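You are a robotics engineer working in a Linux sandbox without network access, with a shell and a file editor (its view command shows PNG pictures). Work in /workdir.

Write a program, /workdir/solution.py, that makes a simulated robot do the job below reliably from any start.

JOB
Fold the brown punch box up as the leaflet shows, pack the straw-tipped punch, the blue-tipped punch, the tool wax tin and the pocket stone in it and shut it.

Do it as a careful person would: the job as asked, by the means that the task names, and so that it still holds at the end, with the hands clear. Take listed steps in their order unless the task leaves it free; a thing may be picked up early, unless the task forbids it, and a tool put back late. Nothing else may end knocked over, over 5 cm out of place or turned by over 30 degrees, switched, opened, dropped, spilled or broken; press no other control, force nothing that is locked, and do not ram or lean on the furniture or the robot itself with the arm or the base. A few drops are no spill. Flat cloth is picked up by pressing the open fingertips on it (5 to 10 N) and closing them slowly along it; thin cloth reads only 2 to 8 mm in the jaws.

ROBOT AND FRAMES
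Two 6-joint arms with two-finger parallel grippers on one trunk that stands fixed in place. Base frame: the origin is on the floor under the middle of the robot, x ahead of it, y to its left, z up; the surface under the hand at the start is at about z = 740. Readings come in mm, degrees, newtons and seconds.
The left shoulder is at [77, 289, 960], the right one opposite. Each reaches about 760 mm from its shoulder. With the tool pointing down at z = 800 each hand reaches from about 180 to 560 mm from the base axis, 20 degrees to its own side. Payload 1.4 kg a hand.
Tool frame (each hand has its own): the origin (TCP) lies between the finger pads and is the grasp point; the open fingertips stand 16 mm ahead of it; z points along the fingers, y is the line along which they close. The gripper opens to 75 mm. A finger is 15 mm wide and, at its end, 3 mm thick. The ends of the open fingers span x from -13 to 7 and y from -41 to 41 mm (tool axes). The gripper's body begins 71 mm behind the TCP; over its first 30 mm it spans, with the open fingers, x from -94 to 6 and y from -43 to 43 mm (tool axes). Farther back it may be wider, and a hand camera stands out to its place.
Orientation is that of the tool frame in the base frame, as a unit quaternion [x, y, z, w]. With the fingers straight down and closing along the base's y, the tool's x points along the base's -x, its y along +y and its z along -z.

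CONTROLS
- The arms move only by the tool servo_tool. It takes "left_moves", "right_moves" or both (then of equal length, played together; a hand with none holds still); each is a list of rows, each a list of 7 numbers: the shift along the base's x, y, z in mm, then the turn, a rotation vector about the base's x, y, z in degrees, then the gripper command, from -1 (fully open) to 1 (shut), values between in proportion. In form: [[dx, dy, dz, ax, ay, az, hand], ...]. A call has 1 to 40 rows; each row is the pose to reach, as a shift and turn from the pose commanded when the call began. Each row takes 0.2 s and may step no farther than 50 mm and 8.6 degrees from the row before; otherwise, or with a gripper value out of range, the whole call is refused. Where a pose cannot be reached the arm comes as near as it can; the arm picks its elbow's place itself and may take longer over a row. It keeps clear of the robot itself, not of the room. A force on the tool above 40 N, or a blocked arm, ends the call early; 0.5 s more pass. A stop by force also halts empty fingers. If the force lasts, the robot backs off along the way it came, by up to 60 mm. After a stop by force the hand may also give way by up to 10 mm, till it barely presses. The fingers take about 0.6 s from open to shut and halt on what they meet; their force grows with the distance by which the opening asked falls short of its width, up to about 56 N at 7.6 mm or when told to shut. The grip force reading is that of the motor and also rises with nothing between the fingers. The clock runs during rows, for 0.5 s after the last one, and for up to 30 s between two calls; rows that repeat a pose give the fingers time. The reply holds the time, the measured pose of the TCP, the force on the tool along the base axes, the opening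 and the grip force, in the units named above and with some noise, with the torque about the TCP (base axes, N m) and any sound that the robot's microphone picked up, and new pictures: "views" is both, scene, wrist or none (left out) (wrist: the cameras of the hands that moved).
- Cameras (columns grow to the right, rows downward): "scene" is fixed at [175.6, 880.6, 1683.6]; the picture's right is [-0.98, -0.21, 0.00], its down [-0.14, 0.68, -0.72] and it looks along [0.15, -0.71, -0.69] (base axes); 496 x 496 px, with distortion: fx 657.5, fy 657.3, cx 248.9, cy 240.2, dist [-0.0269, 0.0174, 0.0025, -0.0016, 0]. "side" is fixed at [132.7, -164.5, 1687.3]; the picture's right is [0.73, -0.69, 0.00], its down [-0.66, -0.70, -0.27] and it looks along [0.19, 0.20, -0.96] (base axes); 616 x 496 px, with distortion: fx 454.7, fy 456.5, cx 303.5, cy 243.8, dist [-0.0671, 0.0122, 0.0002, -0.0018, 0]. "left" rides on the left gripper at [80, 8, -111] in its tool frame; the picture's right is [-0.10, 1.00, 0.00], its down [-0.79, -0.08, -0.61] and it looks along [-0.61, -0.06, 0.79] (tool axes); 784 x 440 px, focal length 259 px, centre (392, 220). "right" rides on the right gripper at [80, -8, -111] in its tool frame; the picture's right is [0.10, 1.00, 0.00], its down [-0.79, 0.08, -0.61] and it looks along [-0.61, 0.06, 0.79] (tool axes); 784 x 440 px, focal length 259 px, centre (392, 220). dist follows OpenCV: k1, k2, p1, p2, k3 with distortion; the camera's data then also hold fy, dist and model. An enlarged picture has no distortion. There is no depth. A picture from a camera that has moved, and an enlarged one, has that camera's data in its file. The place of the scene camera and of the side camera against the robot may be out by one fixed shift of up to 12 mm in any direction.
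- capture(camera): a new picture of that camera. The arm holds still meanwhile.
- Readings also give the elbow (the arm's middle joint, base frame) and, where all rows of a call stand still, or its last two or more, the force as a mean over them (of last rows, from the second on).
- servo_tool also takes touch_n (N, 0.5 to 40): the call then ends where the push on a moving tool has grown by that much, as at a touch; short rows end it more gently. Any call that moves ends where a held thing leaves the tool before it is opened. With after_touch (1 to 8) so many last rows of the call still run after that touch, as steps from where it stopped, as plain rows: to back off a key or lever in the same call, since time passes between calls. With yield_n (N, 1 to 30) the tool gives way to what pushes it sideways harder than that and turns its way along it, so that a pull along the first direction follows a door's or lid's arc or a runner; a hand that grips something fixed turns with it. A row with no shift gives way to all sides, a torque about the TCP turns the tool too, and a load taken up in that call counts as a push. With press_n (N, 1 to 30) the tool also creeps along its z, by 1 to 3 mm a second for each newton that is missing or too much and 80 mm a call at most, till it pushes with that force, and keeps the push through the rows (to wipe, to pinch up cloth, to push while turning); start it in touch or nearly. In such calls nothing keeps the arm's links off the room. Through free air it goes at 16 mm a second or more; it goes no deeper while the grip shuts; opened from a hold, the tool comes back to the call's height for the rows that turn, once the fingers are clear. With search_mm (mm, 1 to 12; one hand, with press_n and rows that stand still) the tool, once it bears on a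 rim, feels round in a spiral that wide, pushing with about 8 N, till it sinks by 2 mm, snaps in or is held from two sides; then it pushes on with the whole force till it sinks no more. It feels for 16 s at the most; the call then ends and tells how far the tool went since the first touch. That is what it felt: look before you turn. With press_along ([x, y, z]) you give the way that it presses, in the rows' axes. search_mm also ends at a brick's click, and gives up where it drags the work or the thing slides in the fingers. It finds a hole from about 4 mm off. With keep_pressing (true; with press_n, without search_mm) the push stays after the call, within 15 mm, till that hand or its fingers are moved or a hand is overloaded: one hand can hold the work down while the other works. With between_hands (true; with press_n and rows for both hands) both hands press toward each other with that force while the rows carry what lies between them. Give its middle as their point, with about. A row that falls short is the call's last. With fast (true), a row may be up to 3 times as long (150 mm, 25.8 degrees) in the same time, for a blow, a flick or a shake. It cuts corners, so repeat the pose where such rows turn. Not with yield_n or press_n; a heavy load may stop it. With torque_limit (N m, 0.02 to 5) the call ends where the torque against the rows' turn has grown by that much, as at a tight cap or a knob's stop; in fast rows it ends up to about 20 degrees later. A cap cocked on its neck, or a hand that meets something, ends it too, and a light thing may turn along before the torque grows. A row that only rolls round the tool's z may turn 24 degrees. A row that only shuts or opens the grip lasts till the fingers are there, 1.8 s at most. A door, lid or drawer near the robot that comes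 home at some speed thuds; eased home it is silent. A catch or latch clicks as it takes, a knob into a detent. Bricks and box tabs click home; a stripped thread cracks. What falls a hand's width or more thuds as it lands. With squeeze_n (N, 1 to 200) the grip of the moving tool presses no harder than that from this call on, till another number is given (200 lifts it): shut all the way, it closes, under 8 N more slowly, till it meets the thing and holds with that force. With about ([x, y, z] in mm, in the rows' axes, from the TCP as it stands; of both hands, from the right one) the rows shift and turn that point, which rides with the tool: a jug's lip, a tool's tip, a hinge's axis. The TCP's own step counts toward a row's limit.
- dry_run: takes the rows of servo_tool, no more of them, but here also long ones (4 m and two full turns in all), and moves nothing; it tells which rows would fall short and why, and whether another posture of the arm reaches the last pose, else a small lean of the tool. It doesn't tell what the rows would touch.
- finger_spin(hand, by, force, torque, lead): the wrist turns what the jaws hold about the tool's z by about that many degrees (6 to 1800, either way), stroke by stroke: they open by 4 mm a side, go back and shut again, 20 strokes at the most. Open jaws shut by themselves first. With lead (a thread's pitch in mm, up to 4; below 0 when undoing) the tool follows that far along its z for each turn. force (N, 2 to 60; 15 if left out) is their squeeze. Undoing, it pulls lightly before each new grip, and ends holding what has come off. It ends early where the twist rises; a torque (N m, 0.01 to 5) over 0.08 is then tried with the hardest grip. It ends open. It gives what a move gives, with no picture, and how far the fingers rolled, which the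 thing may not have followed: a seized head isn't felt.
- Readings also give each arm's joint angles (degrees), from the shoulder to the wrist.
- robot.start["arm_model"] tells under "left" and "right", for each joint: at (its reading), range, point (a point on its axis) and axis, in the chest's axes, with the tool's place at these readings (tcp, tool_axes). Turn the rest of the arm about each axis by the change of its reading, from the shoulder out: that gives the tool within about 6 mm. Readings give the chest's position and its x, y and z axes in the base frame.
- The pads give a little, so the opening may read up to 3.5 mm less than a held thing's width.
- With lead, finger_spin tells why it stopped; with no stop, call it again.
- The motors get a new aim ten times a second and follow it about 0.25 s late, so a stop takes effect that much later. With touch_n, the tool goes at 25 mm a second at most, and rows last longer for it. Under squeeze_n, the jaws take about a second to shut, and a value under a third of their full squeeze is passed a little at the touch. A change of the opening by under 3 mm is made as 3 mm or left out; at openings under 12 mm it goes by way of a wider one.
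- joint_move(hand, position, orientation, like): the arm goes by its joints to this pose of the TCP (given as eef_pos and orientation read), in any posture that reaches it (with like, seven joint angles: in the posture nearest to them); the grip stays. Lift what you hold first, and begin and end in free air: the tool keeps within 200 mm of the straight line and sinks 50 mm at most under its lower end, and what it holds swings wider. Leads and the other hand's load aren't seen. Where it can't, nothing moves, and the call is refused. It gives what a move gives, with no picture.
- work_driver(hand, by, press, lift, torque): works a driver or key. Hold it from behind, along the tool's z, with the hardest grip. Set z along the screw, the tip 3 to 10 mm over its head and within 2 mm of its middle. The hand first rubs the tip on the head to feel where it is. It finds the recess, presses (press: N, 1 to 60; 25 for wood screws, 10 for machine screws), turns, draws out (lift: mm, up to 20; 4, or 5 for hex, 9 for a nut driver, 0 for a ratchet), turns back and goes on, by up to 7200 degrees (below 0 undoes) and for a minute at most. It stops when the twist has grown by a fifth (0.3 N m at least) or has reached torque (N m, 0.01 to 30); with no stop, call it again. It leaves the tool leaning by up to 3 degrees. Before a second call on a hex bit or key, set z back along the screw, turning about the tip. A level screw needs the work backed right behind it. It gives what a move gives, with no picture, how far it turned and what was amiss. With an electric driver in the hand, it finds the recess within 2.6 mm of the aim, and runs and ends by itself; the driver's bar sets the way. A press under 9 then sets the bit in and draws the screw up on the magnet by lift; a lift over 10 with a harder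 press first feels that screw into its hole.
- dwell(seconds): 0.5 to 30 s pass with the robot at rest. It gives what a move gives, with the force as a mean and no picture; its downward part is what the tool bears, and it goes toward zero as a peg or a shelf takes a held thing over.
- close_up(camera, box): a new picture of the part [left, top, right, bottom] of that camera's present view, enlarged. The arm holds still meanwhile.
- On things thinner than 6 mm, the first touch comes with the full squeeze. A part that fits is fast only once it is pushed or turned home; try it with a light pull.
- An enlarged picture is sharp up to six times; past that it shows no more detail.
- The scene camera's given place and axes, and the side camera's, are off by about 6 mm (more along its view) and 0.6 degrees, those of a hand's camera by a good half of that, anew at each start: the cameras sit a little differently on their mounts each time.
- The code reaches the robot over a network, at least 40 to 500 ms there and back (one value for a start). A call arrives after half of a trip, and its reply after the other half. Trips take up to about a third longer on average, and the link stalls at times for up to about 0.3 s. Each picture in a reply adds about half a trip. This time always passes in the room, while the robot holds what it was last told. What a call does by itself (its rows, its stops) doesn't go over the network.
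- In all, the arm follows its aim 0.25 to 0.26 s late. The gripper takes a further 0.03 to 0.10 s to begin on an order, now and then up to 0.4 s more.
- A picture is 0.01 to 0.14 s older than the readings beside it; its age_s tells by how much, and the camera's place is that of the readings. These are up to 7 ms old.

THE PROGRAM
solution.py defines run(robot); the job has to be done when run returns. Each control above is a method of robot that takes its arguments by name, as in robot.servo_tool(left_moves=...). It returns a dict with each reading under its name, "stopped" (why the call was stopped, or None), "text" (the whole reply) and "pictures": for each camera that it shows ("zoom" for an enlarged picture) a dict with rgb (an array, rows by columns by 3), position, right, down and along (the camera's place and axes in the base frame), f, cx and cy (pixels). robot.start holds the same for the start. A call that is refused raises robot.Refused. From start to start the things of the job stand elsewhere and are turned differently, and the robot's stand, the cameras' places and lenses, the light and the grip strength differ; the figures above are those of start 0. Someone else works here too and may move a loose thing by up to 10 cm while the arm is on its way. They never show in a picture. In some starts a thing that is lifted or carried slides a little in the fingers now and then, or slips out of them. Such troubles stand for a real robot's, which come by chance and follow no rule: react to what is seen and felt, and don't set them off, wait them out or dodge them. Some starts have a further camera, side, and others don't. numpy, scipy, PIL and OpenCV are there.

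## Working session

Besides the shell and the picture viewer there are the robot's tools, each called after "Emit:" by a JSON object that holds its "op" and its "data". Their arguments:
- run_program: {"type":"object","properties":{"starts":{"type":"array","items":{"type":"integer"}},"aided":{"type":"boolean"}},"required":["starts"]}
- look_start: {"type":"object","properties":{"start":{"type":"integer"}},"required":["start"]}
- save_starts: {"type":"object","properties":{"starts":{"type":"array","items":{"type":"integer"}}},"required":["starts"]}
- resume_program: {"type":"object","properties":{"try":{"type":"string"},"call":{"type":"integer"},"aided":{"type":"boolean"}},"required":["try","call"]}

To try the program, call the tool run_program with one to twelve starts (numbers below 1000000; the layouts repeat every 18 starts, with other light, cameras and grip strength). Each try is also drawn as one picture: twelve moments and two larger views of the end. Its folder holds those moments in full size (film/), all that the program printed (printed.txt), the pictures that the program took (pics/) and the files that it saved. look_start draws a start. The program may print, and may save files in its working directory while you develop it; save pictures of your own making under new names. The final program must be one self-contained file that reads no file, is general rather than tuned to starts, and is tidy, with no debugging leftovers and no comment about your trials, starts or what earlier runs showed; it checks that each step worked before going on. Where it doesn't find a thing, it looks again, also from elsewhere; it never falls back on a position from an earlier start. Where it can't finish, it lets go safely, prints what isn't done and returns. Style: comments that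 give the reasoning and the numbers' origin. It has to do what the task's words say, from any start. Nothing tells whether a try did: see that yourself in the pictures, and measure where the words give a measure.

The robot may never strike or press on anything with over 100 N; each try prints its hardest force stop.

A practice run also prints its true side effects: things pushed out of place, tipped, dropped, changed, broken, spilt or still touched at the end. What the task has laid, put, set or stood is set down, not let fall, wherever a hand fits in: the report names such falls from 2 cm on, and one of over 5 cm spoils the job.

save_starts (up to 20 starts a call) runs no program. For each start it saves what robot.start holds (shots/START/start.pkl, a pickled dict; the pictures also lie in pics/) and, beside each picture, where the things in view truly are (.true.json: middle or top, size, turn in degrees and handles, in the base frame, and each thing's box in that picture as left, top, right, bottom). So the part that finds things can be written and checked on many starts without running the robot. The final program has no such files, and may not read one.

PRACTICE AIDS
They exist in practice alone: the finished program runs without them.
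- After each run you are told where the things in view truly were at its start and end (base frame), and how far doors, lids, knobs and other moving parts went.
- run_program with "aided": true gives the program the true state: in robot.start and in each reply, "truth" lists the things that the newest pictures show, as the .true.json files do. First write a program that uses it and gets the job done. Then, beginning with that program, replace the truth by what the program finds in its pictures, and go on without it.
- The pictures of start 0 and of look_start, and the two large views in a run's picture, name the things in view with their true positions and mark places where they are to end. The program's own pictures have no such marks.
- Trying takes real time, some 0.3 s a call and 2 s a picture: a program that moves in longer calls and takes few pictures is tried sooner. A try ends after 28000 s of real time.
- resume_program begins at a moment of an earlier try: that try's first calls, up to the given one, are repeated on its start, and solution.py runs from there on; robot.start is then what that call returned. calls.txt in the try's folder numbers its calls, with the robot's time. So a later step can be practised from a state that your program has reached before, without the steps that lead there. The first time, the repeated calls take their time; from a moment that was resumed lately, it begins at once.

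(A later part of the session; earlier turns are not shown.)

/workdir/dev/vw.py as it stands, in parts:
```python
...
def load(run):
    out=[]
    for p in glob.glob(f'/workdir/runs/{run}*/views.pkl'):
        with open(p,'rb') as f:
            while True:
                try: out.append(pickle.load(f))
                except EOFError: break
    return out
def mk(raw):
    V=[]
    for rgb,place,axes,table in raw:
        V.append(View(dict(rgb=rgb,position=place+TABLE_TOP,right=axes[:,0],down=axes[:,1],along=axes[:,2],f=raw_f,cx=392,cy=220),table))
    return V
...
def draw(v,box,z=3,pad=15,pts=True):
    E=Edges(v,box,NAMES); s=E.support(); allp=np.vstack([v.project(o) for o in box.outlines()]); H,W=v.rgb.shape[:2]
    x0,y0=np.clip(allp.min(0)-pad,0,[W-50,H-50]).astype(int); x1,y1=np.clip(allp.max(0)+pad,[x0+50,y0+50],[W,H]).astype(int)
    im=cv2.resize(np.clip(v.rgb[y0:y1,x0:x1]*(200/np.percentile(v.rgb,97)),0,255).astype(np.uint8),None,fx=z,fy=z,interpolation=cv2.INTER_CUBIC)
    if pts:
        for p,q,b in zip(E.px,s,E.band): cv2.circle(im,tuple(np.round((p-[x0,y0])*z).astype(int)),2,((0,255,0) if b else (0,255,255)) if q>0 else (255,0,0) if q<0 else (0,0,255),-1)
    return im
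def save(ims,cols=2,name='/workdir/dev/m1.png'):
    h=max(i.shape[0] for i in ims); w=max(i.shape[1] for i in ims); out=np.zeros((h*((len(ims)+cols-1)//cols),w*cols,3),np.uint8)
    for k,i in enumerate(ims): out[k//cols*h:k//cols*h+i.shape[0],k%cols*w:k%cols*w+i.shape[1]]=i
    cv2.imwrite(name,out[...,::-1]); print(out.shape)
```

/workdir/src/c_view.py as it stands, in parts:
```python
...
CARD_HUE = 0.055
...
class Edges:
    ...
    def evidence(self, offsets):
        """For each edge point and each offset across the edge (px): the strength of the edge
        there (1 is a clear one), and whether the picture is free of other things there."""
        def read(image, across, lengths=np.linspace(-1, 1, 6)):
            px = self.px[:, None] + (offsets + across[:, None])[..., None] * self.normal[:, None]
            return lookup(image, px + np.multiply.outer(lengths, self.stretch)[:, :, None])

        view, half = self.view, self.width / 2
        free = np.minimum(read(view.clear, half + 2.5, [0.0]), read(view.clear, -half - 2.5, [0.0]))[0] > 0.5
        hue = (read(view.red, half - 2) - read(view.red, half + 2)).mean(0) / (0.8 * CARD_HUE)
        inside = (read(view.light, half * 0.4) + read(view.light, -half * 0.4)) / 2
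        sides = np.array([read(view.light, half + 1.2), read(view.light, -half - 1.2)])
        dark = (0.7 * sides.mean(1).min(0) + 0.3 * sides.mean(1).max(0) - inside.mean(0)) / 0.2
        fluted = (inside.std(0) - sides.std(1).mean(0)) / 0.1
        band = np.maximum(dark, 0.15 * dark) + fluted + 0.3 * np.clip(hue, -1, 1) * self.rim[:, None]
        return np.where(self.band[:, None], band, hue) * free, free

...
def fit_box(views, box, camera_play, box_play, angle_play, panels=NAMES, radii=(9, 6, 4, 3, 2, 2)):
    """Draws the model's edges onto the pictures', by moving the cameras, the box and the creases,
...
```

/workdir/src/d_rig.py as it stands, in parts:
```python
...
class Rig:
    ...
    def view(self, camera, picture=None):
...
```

```bash
cd /workdir/dev; export OMP_NUM_THREADS=1; python3 - <<'E'
s=open('/workdir/src/c_view.py').read()
s=s.replace("""        dark = (0.7 * sides.mean(1).min(0) + 0.3 * sides.mean(1).max(0) - inside.mean(0)) / 0.2
""","""        level = sides.mean(1)
        dark = (level.min(0) + 0.3 * np.minimum(np.ptp(level, axis=0), 0.25) - inside.mean(0)) / 0.2
""")
open('/workdir/src/c_view.py','w').write(s)
E
python3 t14.py 060 067 068; cat > t13.py <<'E'
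from vw import *
R=load('068'); r=R[-1]; n,raw,before,unsure,tr,who=r; V=mk(raw); print(n,who)
b=fit_box(V,tr,(0.7,.15),(8,3),{})[0]; print(b.place-tr.place)
save([draw(v,b,4) for v in V],2)
E
python3 t13.py
```

```text
62 9.1371169090271
2 views 29 pose [-1.6  1.5  0.7] [1.3 0.9 0.2] share 0.90 min 0.82
   fw:-0.5±1.6/-3 wt:-0.3±0.5/-2 iw:-0.0±0.0/-0 bw:+0.8±1.2/4 l:-5.2±4.5/-10 f:-2.2±5.2/-15 ls:+0.6±2.8/5 lfe:-1.0±3.1/-7 lbe:-0.1±1.4/-4 lw:-0.7±3.8/8 rs:-0.2±0.9/3 rfe:-0.3±2.7/8 rbe:+0.3±1.7/7 rw:-0.9±2.0/-4
1 views 33 pose [-1.9  0.9  0.7] [2.  1.4 0.4] share 0.90 min 0.72
   fw:-0.0±1.9/3 wt:-0.8±1.7/-5 iw:-0.0±0.0/-0 bw:+1.3±1.5/4 f:-3.1±0.3/-3 ls:+0.1±2.1/5 lfe:-1.2±2.8/-7 lbe:-0.0±2.1/-6 lw:+2.1±3.0/5 rs:-0.0±1.1/4 rfe:-0.2±2.3/6 rbe:-0.2±2.8/11 rw:-0.6±2.4/-4
257 push_ear/glance [-0.4  0.1  1.2] {'rbe': 11} ['rbe'] 0.91
306 persist/look [-1.4 -0.3  0.7] {'lfe': -6} ['ls', 'rs'] 0.92
339 persist/look [-2.4  0.4  0.9] {'rbe': 7} ['rs'] 0.91
307 f/look [-1.3  0.   0.6] {'lfe': -6} ['ls', 'rs'] 0.93
583 persist/look [-1.5  1.1  0.6] {'rfe': 8} [] 0.84
669 persist/look [-1.   1.8  1.1] {'lfe': -7} [] 0.87
774 persist/look [-1.2  2.7  0.4] {'l': -10, 'f': -15, 'lw': 8} ['bw', 'l', 'f'] 0.96
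774 persist/look
[-0.   1.9  0.6]
(912, 2416, 3)
```

View /workdir/dev/m1.png

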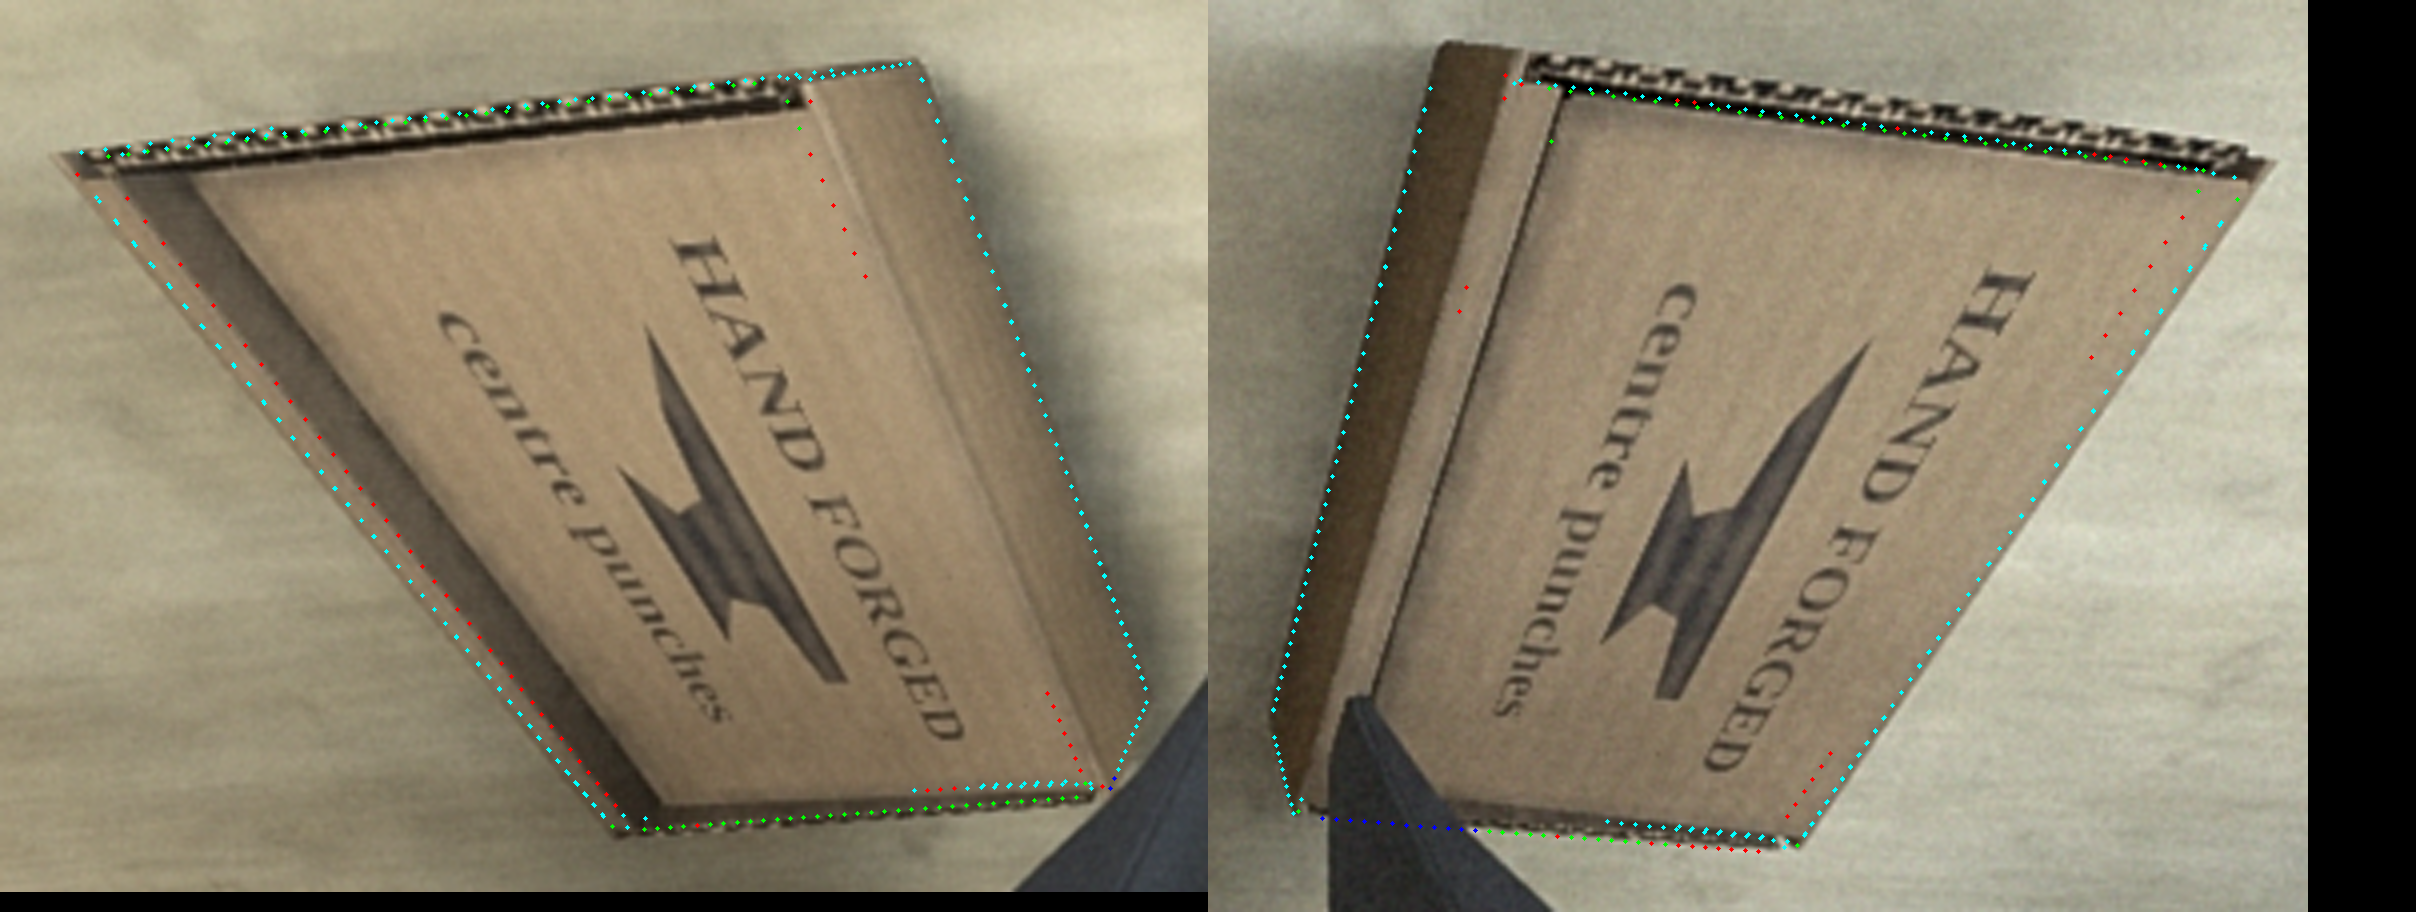

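```bash
cd /workdir/dev; export OMP_NUM_THREADS=1; python3 - <<'E'
s=open('/workdir/src/c_view.py').read()
s=s.replace("""        hue = (read(view.red, half - 2) - read(view.red, half + 2)).mean(0) / (0.8 * CARD_HUE)
""","""        within, beyond = read(view.red, half - 2).mean(0) / CARD_HUE, read(view.red, half + 2).mean(0) / CARD_HUE
        hue = (within - beyond) / 0.8 * np.clip(2.2 - 1.8 * beyond, 0, 1)
""")
open('/workdir/src/c_view.py','w').write(s)
E
python3 t14.py 060 067 068
```

```text
62 7.898910999298096
2 views 29 pose [-1.7  1.1  0.6] [1.3 0.7 0.3] share 0.87 min 0.75
   fw:-0.5±1.5/-4 wt:-0.2±0.6/-2 iw:-0.0±0.0/-0 bw:+0.7±1.1/2 l:-4.5±4.5/-9 f:-2.2±6.4/-19 ls:+0.6±2.7/5 lfe:-1.2±3.2/-6 lbe:-0.1±1.5/3 lw:-0.6±3.8/8 rs:-0.1±0.7/3 rfe:-0.4±2.8/-6 rbe:-0.4±1.8/7 rw:-0.3±1.7/-3
1 views 33 pose [-1.9  0.9  0.7] [2.  1.3 0.4] share 0.86 min 0.65
   fw:-0.3±1.9/3 wt:-0.8±1.7/-5 iw:-0.0±0.0/-0 bw:+1.3±1.4/4 f:-3.1±0.3/-3 ls:+0.0±2.1/5 lfe:-1.6±3.0/-7 lbe:+0.1±1.7/-4 lw:+2.1±3.1/5 rs:+0.1±1.0/4 rfe:-0.1±2.7/6 rbe:-0.1±2.6/11 rw:-0.5±2.3/-4
257 push_ear/glance [-0.3  0.2  1.2] {'rbe': 11} ['rbe'] 0.91
306 persist/look [-1.4 -0.4  0.8] {'lfe': -6} ['ls', 'rs'] 0.89
339 persist/look [-2.4  0.4  1. ] {'rbe': 7} ['rs'] 0.87
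307 f/look [-1.3 -0.1  0.6] {'lfe': -6} ['ls', 'rs'] 0.91
352 persist/look [-1.6  1.9  1. ] {'rfe': -6} [] 0.88
395 persist/look [-1.6  1.7  0.8] {'rfe': -6} ['bw', 'l'] 0.84
410 pinch/glance [-1.4  3.4  0.4] {} [] 0.65
493 persist/look [-1.7  2.4  0.5] {'lfe': -6} ['rw'] 0.84
583 persist/look [-1.8  0.8  0.5] {'rfe': 6} [] 0.83
669 persist/look [-1.4  1.2  1.1] {'lfe': -6} [] 0.85
774 persist/look [-1.2  2.2  0.4] {'l': -9, 'f': -19, 'lw': 8} ['bw', 'l', 'f'] 0.96
```

```bash
cd /workdir/dev; sed -i 's/np.clip(2.2 - 1.8 \* beyond, 0, 1)/np.clip(2.6 - 1.8 * beyond, 0, 1)/' ../src/c_view.py; head -28 ../runs/060_start13/printed.txt | cut -c1-170; cat ../src/f_things.py ../src/e_cal.py
```

```text
CAL 22 [356.2 -48.7  -2.5] [-3.8  1.3  0.5] [-0.6 -0.1  0.1  2.3 -0.   2.8] [ 0.5  0.1  0.1 -2.4  0.4 -2.2]
  carry 35 pocket stone right [ 499.2 -210.4    8. ] 91 ([499.0, -212.0, 748.0], -100.0) -> [(array([ 510., -220.,    0.]), 90)]
  carry 53 straw-tipped punch left [466.1 134.3   9.5] 327 ([471.0, 128.0, 749.0], -31.0) -> [(array([525., 255.,   0.]), 90)]
  carry 71 tool wax tin right [ 407.3 -228.4    9. ] 0 ([406.0, -231.0, 749.0], -53.0) -> [(array([ 330., -310.,    0.]), None)]
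  carry 90 blue-tipped punch left [389.9 243.    8.5] 215 ([395.0, 243.0, 748.0], -146.0) -> [(array([390., 330.,   0.]), 0)]
  111 do/look ok n418 0.94 d[-3.8  1.3  0.5] 
MARK placing the flat box #0 call 112 t 188.0
  116 drag/glance ok n168 0.95 d[-3.6  1.   0.4] 
  124 persist/look ok n451 0.96 d[-3.3  0.7  0.1] 
MARK placing the flat box #1 call 125 t 206.6
  127 drag/glance ok n157 0.90 d[-4.4  0.1 -0.1] 
  135 persist/look ok n433 0.94 d[-4.2  1.1  0.6] 
MARK placing the flat box #2 call 136 t 222.0
  140 drag/glance ok n160 0.91 d[-2.6 -0.1  0.4] 
  148 persist/look ok n434 0.95 d[-4.6  0.3  0.8] 
MARK raising the right side #0 call 149 t 239.6
  151 pin/glance ok n153 0.83 d[-5.4 -0.3  0.8] 
  154 pry/glance ok n127 0.92 d[-4.1  0.9  0.9] 
  169 raise_side/glance ok n141 0.86 d[-4.9  2.6  0.8] rs=48-2
  190 persist/look ok n410 0.84 d[-3.3  2.4  0.7] rs=93-1 rfe=-39+39 rbe=-39+39 CHEAT
MARK raising the left side #0 call 191 t 308.6
  193 pin/glance ok n201 0.93 d[-5.   2.1  0.8] rfe=-39-5
  196 pry/glance ok n111 0.93 d[-4.4 -0.3  0.7] rfe=-39-5
  206 raise_side/glance ok n159 0.88 d[-4.4 -2.3  0.6] ls=47-2
  226 persist/look ok n450 0.78 d[-3.4  1.6  0.3] ls=93-0 lfe=-38+38 lbe=-38+38 CHEAT
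MARK turning the box #0 call 227 t 371.1
  230 pinch/glance ok n226 0.85 d[-3.3  2.   0.3] 
  241 persist/look ok n631 0.92 d[-1.1  0.6  0.8] ls=93+4
from e_cal import *
# ----------------------------------------------------------------------------------------------
# The things to pack, in the order of the job. Each is found by a colour of its own (the whole
# thing, or a punch's 25 mm tip) and checked against its outline, with table or card around it.
# ----------------------------------------------------------------------------------------------
class Thing:
    def __init__(self, name, size, colour, berth, tipped=False):
        self.name, self.colour, self.tipped = name, colour, tipped
        self.length, self.width, self.height = size
        self.berth = berth
        self.centre, self.yaw = None, 0.0
        self.packed = self.lost = False

    @property
    def round(self):
        return self.length == self.width

    def outline(self, margin=0.0, count=24):
        """Points around the thing at half its height, about its middle; a punch points along x."""
        ring = np.array([bearing(a) for a in np.arange(count) * 360 / count])
        if not self.round:
            ring /= abs(ring).max(1, keepdims=True)
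        return ring * vec(self.length / 2 + margin, self.width / 2 + margin)

    def footprint(self, margin=0.0):
        return self.centre + self.outline(margin) @ turn(UP * self.yaw).T

    def pattern(self):
        """(colour, points where it should show) for each part of the thing and its surroundings."""
        inside = np.vstack([self.outline(-3), self.outline(-3) * 0.6])
        if not self.tipped:
            return [(self.colour, inside), ("wood", self.outline(12))]
        tip = np.array([(self.length / 2 - back, y, 0) for back in (8, 12, 16) for y in (-1.5, 1.5)])
        return [(self.colour, tip), ("steel", inside[inside[:, 0] < self.length / 2 - 30]), ("wood", self.outline(12))]


def things_to_pack():
    """Sizes as measured in the pictures. The berths (u, v) leave room for a finger at each side."""
    return [Thing("straw-tipped punch", (116, 19, 19), "straw", (38, 0), tipped=True),
            Thing("blue-tipped punch", (95, 17, 17), "blue", (14, 0), tipped=True),
            Thing("tool wax tin", (45, 45, 18), "green", (-23, 38)),
            Thing("pocket stone", (60, 22, 16), "red", (-28, -24))]


def colour_map(view, colour):
    red, warm = view.red, view.warm
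    mask = {
        "straw": lambda: (warm > 0.3) & (warm > 2.2 * red) & (view.shade > -1.2),
        "blue": lambda: warm < -0.62,
        "green": lambda: (red < -0.25) & (red - warm < 0.12),
        "red": lambda: (red > 0.24) & (warm < 1.4 * red) & (view.shade > -1.5),
        "steel": lambda: (warm < -0.17) & (warm > -0.62),
        "wood": lambda: (abs(warm - 0.08) < 0.28) & (abs(red - 0.05) < 0.15) & (view.shade > -1.3),
    }[colour]().astype(np.uint8)
    # The white lettering on the tin counts as the tin.
    return cv2.morphologyEx(mask, cv2.MORPH_CLOSE, disc(4 if colour == "green" else 1)).astype(np.float32)


def spot_thing(view, thing, floor=0.0):
    """The thing's best place in a view: (score from 0 to 1, centre, yaw)."""
    height = floor + thing.height / 2
    plane = np.dstack([*np.meshgrid(np.arange(130, 790, 2.0), np.arange(-560, 520, 2.0)), np.full((540, 330), height)])
    pattern = [(colour_map(view, colour), points) for colour, points in thing.pattern()]
    patches = (lookup(pattern[0][0], view.project(plane)) > 0.5).astype(np.uint8)
    _, _, stats, middles = cv2.connectedComponentsWithStats(patches)
    area = 200 if thing.tipped else thing.length * thing.width
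    anchor = pattern[0][1].mean(0)

    def rate(centres, yaw):
        R = turn(UP * yaw)
        return np.prod([lookup(image, view.project(centres[:, None] + points @ R.T)).mean(1) for image, points in pattern], 0)

    best = (0.0, None, 0.0)
    for size, middle in zip(stats[1:, 4] * 4, middles[1:]):
        if 0.2 * area < size < 4 * area:
            here = plane[0, 0] + vec(*middle * 2)
            shifts = np.array([(x, y, 0) for x in range(-6, 7, 3) for y in range(-6, 7, 3)])
            for yaw in (0,) if thing.round else range(0, 360, 5):
                centres = here - turn(UP * yaw) @ anchor + shifts
                scores = rate(centres, yaw)
                if scores.max() > best[0]:
                    best = (scores.max(), centres[scores.argmax()], yaw)
    if best[0] < 0.3:
        return best

    # The silhouette's middle and long axis give the exact place.
    score, centre, yaw = best
    solid = np.max([image for image, _ in pattern[:-1]], 0)
    grid = np.array([(x, y, 0.0) for x in np.arange(-thing.length / 2 - 8, thing.length / 2 + 8.1)
                     for y in np.arange(-thing.width / 2 - 8, thing.width / 2 + 8.1)])
    for _ in range(2):
        R = turn(UP * yaw)
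        points = grid[lookup(solid, view.project(centre + grid @ R.T)) > 0.5]
        middle = points.mean(0)
        axis = np.linalg.eigh(np.cov(points[:, :2].T))[1][:, 1]
        if thing.tipped:
            middle[0] = np.percentile(points[:, 0], [0.5, 99.7]).mean()
        centre, yaw = centre + R @ middle, yaw + (0 if thing.round else wrap(heading(axis), 180))
    return score, centre, yaw


from d_rig import *
# ----------------------------------------------------------------------------------------------
# Calibration. The readings are centimetres off at the fingertips, and the folds need 2 mm. The
# flat blank is a target of known shape: each picture of it tells where the hand camera truly is.
# ----------------------------------------------------------------------------------------------
class Sighting:
    """One picture of the flat blank from a hand camera, and that camera's place against the blank."""

    def __init__(self, arm, view):
        self.arm, self.view, self.joints = arm, view, arm.joints
        self.good = False

    @property
    def true_joints(self):
        return self.joints + self.arm.misreading(self.joints)

    def measure(self, blank, reach):
        self.view.place, self.view.axes = self.arm.camera(self.true_joints)
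        if reach:
            blank = search_box(self.view, blank, NAMES, reach, 6, np.arange(-9, 10, 3))
        fit_box([self.view], blank, (12, 4) if reach else (3, 1), (0, 0), {})
        information = fit_box([self.view], blank, (12, 4), (0, 0), {}, radii=(3, 2, 2))[1]
        count, share = agreement([self.view], blank)
        self.good = count > 80 and share > 0.62
        R = turn(UP * blank.yaw)
        self.place, self.axes = (self.view.place - blank.centre) @ R, R.T @ self.view.axes
        self.covariance = np.linalg.inv(information[:6, :6] + 1e-4 * np.eye(6))

    def mismatch(self, blank):
        """Seen minus reckoned pose of the TCP, its covariance, and its slopes against the arm's
        errors and the blank's place."""
        q, R_blank = self.true_joints, turn(UP * blank.yaw)
        tcp, R, J, points = self.arm.real.at(q)
        place, axes = self.arm.camera(q)
        twist = R_blank @ self.axes @ axes.T
        miss = np.r_[blank.centre + R_blank @ self.place + twist @ (tcp - place) - tcp, turn_of(twist)]

        def about(point):
            return np.block([[np.eye(3), np.radians(crossing(point - tcp))], [np.zeros((3, 3)), np.eye(3)]])

        arm_slopes = np.hstack([np.vstack([np.radians(J[:3]), J[3:]]), about(points[0]), about(place) @ block_diag(R, R)])
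        lever = about(blank.centre)
        covariance = lever @ self.covariance @ lever.T + np.diag(np.repeat([0.7, 0.15], 3) ** 2)
        return miss, covariance, arm_slopes, -lever[:, [0, 1, 5]]


def fit_arms(arms, sightings, blank):
    """Fits both arms' errors and the blank's place to the sightings. Returns the blank and the
    sightings that agree with the fit."""
    usual, sightings = np.tile(USUAL_ERRORS, 2), [s for s in sightings if s.good]
    prior = np.r_[np.tile(ERROR_SPREAD, 2) ** -2, 1e-6, 1e-6, 1e-6]
    for tolerance in (1e4, 300, 50, 15, 15):
        normal, agreeing = np.diag(prior), []
        gradient = prior * np.r_[usual - np.concatenate([arms[hand].errors for hand in HANDS]), ZERO]
        for sighting in sightings:
            miss, covariance, arm_slopes, blank_slopes = sighting.mismatch(blank)
            J = np.hstack([arm_slopes * (sighting.arm.hand == hand) for hand in HANDS] + [blank_slopes])
            weight = np.linalg.inv(covariance)
            surprise = miss @ weight @ miss
            normal += J.T @ weight @ J / (1 + surprise / tolerance)
            gradient += J.T @ weight @ miss / (1 + surprise / tolerance)
            agreeing += [sighting] * int(surprise < 25)
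        step = np.linalg.solve(normal, gradient)
        for hand, change in zip(HANDS, step[:-3].reshape(2, -1)):
            arms[hand].correct(arms[hand].errors + change)
        blank = Box(blank.centre + vec(*step[-3:-1]), blank.yaw + step[-1])
    fit_arms.normal = normal
    return blank, agreeing
```

```bash
cd /workdir; wc -l src/*.py dev/wrap.py; cat solution.py; ls runs | tail -5; cat src/a_geom.py src/b_box.py
```

```text
   82 src/a_geom.py
  154 src/b_box.py
  251 src/c_view.py
  303 src/d_rig.py
   70 src/e_cal.py
  101 src/f_things.py
  216 src/g_bench.py
  201 src/h_carry.py
  316 src/i_fold.py
   93 src/j_job.py
  100 dev/wrap.py
 1887 total
import sys; sys.path[:0]=['/workdir/dev']
from wrap import *
def f(job):
    D.trace=True
    job.persist("folding the flap", job.fold_flap, lambda: job.angle("flap") > 45,2)
    D.trace=False
    job.pack()
    D.trace=True
    job.persist("shutting the lid", job.shut_lid, job.is_shut,1)
def run(robot): main(robot,f)
064_start13
065_start13
066_start13
067_start13
068_start13
import re
from functools import partial

import cv2
import numpy as np
from scipy.linalg import block_diag
from scipy.spatial.transform import Rotation

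# ----------------------------------------------------------------------------------------------
# Geometry. Lengths are in mm, angles in degrees, forces in N. Positions are in the base frame,
# except that heights count from the table top.
# ----------------------------------------------------------------------------------------------
X, Y, UP = np.eye(3)
ZERO = np.zeros(3)
TABLE_TOP = 740.0 * UP
HANDS = ("left", "right")
OTHER = {"left": "right", "right": "left"}
OWN_SIDE = {"left": Y, "right": -Y}


class Trouble(Exception):
    """A step did not go as planned; the caller frees the hands, looks and tries again."""


def vec(x, y, z=0.0):
    return np.array([x, y, z], float)


def unit(v):
    return v / np.maximum(np.linalg.norm(v, axis=-1, keepdims=True), 1e-9)


def wrap(angle, period=360):
    return (angle + period / 2) % period - period / 2


def heading(v):
    return np.degrees(np.arctan2(v[1], v[0]))


def arc(start, angle, toward=UP):
    """The direction that lies `angle` from `start` on the way to the perpendicular `toward`."""
    return start * np.cos(np.radians(angle)) + toward * np.sin(np.radians(angle))


def bearing(angle):
    return arc(X, angle, Y)


def at_height(p, z):
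    return vec(p[0], p[1], z)


def crossing(v):
    """The matrix that takes the cross product of v with what it is applied to."""
    return np.array([[0, -v[2], v[1]], [v[2], 0, -v[0]], [-v[1], v[0], 0]])


def turn(v):
    """Rotation matrix of a rotation vector given in degrees."""
    angle = np.sqrt(v @ v)
    if angle < 1e-9:
        return np.eye(3)
    k = crossing(v) / angle
    return np.eye(3) + np.sin(np.radians(angle)) * k + (1 - np.cos(np.radians(angle))) * k @ k


def turn_of(R):
    return Rotation.from_matrix(R).as_rotvec(degrees=True)


def attitude(yaw=0.0, lean=0.0, toward=Y):
    """Tool axes with the fingers down, turned by `yaw`, and the wrist leaning `toward` a level
    direction. At yaw 0 the jaws close along y and the camera is on the robot's side."""
    return turn(np.cross(UP, toward) * lean) @ turn(UP * yaw) @ np.diag([-1.0, 1.0, -1.0])


def facing(out, lean=0.0):
    """The attitude whose jaws close along `out`, with the wrist leaning that way."""
    return attitude(wrap(heading(out) - 90, 180), lean, out)


from a_geom import *
# ----------------------------------------------------------------------------------------------
# The box. Flat coordinates (u, v) start in the middle of the base, u toward the lid and v to the
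# left; w is the distance from the card's middle plane toward the inside. The outlines were
# measured in enlarged pictures of the flat blank.
# ----------------------------------------------------------------------------------------------
CARD = 3.0


def mirrored(points):
    return [(u, -v) for u, v in points]


def both_halves(points):
    return points + mirrored(points[::-1])


def blank_panels():
    """name: (parent, a point of the crease, direction from the crease into the panel, outline).
    Each outline begins and ends on the panel's own crease."""
    panels = {
        "base": (None, (0, 0), (1, 0), both_halves([(-64, 76.5), (64.3, 76.5)])),
        "front wall": ("base", (-64, 0), (-1, 0), both_halves([(-64, 76.4), (-69, 77.6), (-109.1, 77.6)])),
        "wall top": ("front wall", (-109.1, 0), (-1, 0), both_halves([(-109.1, 73.5), (-115.8, 73.5)])),
        "inner wall": ("wall top", (-115.8, 0), (-1, 0), both_halves(
            [(-115.8, 73.5), (-157, 70.4), (-157, 59.4), (-160, 57.7), (-160, 26.4), (-157, 24.7)])),
        "back wall": ("base", (64.3, 0), (1, 0), both_halves([(64.3, 76.3), (109.4, 76.3)])),
        "lid": ("back wall", (109.4, 0), (1, 0), both_halves([(109.4, 72.3), (227.9, 72.3)])),
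        "flap": ("lid", (227.9, 0), (1, 0), both_halves([(227.9, 67), (264, 55.5)])),
    }
    side = [(-60.5, 76.5), (-60.5, 120.9), (61, 120.9), (61, 76.5)]
    front_ear = [(-60.5, 79.4), (-117.8, 79.4), (-117.8, 109), (-98, 119.2), (-60.5, 119.2)]
    back_ear = [(61, 79.4), (113.6, 79.4), (113.6, 109.3), (94.5, 119.2), (61, 119.2)]
    wing = [(116, 72.3), (117.5, 79), (122.5, 86.5), (131, 94), (143, 101.5), (156.5, 108.4),
            (207, 108.4), (220.5, 72.3)]
    for name, sign, flip in (("left", 1, list), ("right", -1, mirrored)):
        panels[name + " side"] = ("base", (0, sign * 76.5), (0, sign), flip(side))
        panels[name + " front ear"] = (name + " side", (-60.5, sign * 99), (-1, 0), flip(front_ear))
        panels[name + " back ear"] = (name + " side", (61, sign * 99), (1, 0), flip(back_ear))
        panels[name + " wing"] = ("lid", (170, sign * 71.8), (0, sign), flip(wing))
    return panels


PANELS = blank_panels()
NAMES = list(PANELS)
SLOTS = [[(-58.7, a), (-54, a), (-54, b), (-58.7, b)] for a, b in ((23.5, 60.2), (-60.2, -23.5))]


def lineage(name):
    return [] if name is None else [name] + lineage(PANELS[name][0])


# CARRIES[i, j]: panel i moves when the crease of panel j is bent.
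CARRIES = np.array([[other in lineage(name) for other in NAMES] for name in NAMES])
RASTER_ORIGIN = np.array([170.0, 130.0])


def panel_raster():
    """The panel's number at each point of the flat blank (2 px a mm), and -1 off the card."""
    raster = np.full((520, 880), -1, np.int16)
    for k, name in enumerate(NAMES):
        corners = (np.array(PANELS[name][3]) + RASTER_ORIGIN) * 2
        cv2.fillPoly(raster, [np.round(corners).astype(np.int32)], k)
    return raster


RASTER = panel_raster()


def panel_under(uv):
    px = np.clip(np.round((uv + RASTER_ORIGIN) * 2), 0, [879, 519]).astype(int)
    return RASTER[px[..., 1], px[..., 0]]


def edge_points(spacing=3.5):
    """Points along every panel's edges: panel, place, outward direction, and whether the edge is
    a cut, which shows the dark flutes, or a crease."""
    rows = []
    outlines = [(k, PANELS[name][3], 1) for k, name in enumerate(NAMES)] + [(0, slot, -1) for slot in SLOTS]
    for k, outline, sign in outlines:
        corners = np.array(outline, float)
        sign *= np.sign(cv2.contourArea(corners.astype(np.float32), oriented=True))
        for a, b in zip(corners, np.roll(corners, -1, 0)):
            length = np.linalg.norm(b - a)
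            if length < 7:
                continue
            along = (b - a) / length
            out = sign * np.array([along[1], -along[0]])
            for s in np.linspace(3, length - 3, max(1, int(length / spacing) - 1)):
                p = a + along * s
                rows.append((k, *p, 0, *out, 0, panel_under(p + out) in (-1, k)))
    rows = np.array(rows, float)
    return rows[:, 0].astype(int), rows[:, 1:4], rows[:, 4:7], rows[:, 7] > 0


EDGE_PANEL, EDGE_PLACE, EDGE_OUT, EDGE_CUT = edge_points()


class Box:
    """Where the box lies and how far each crease is bent (0 is flat, 90 is folded)."""

    def __init__(self, centre=ZERO, yaw=0.0, angles=None):
        self.centre = at_height(centre, CARD / 2)
        self.yaw = yaw
        self.angles = dict(angles or dict.fromkeys(NAMES, 0.0))

    def bent(self, angles):
        return Box(self.centre, self.yaw, {**self.angles, **angles})

    def frame(self, name):
        parent, crease, into, _ = PANELS[name]
        if parent is None:
            return turn(UP * self.yaw), self.centre
        R, t = self.frame(parent)
        bend = turn(vec(into[1], -into[0]) * self.angles[name])
        return R @ bend, t + R @ (vec(*crease) - bend @ vec(*crease))

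    def frames(self):
        R, t = zip(*map(self.frame, NAMES))
        return np.array(R), np.array(t)

    def point(self, name, u, v, w=0.0):
        R, t = self.frame(name)
        return R @ vec(u, v, w) + t

    def spot(self, u, v, z=0.0):
        """The point at height z over (u, v) of the base's plane."""
        return at_height(self.point("base", u, v), z)

    def outlines(self):
        return [np.array([vec(*corner) for corner in PANELS[name][3]]) @ R.T + t for name, R, t in zip(NAMES, *self.frames())]

    def placed(self, x, y, yaw):
        return Box(vec(x, y), yaw, self.angles)

    def inward(self, name):
        """The direction in which a push folds this panel further."""
        return self.frame(name)[0][:, 2]

    def crease(self, name):
        """The middle of a panel's crease, and the way the panel would point if it were flat."""
        parent, crease, into, _ = PANELS[name]
        R, t = self.frame(parent)
        return R @ vec(*crease) + t, R @ vec(*into)

    @property
    def place(self):
        return np.r_[self.centre[:2], self.yaw]

    @property
    def rear(self):
        return bearing(self.yaw)
```

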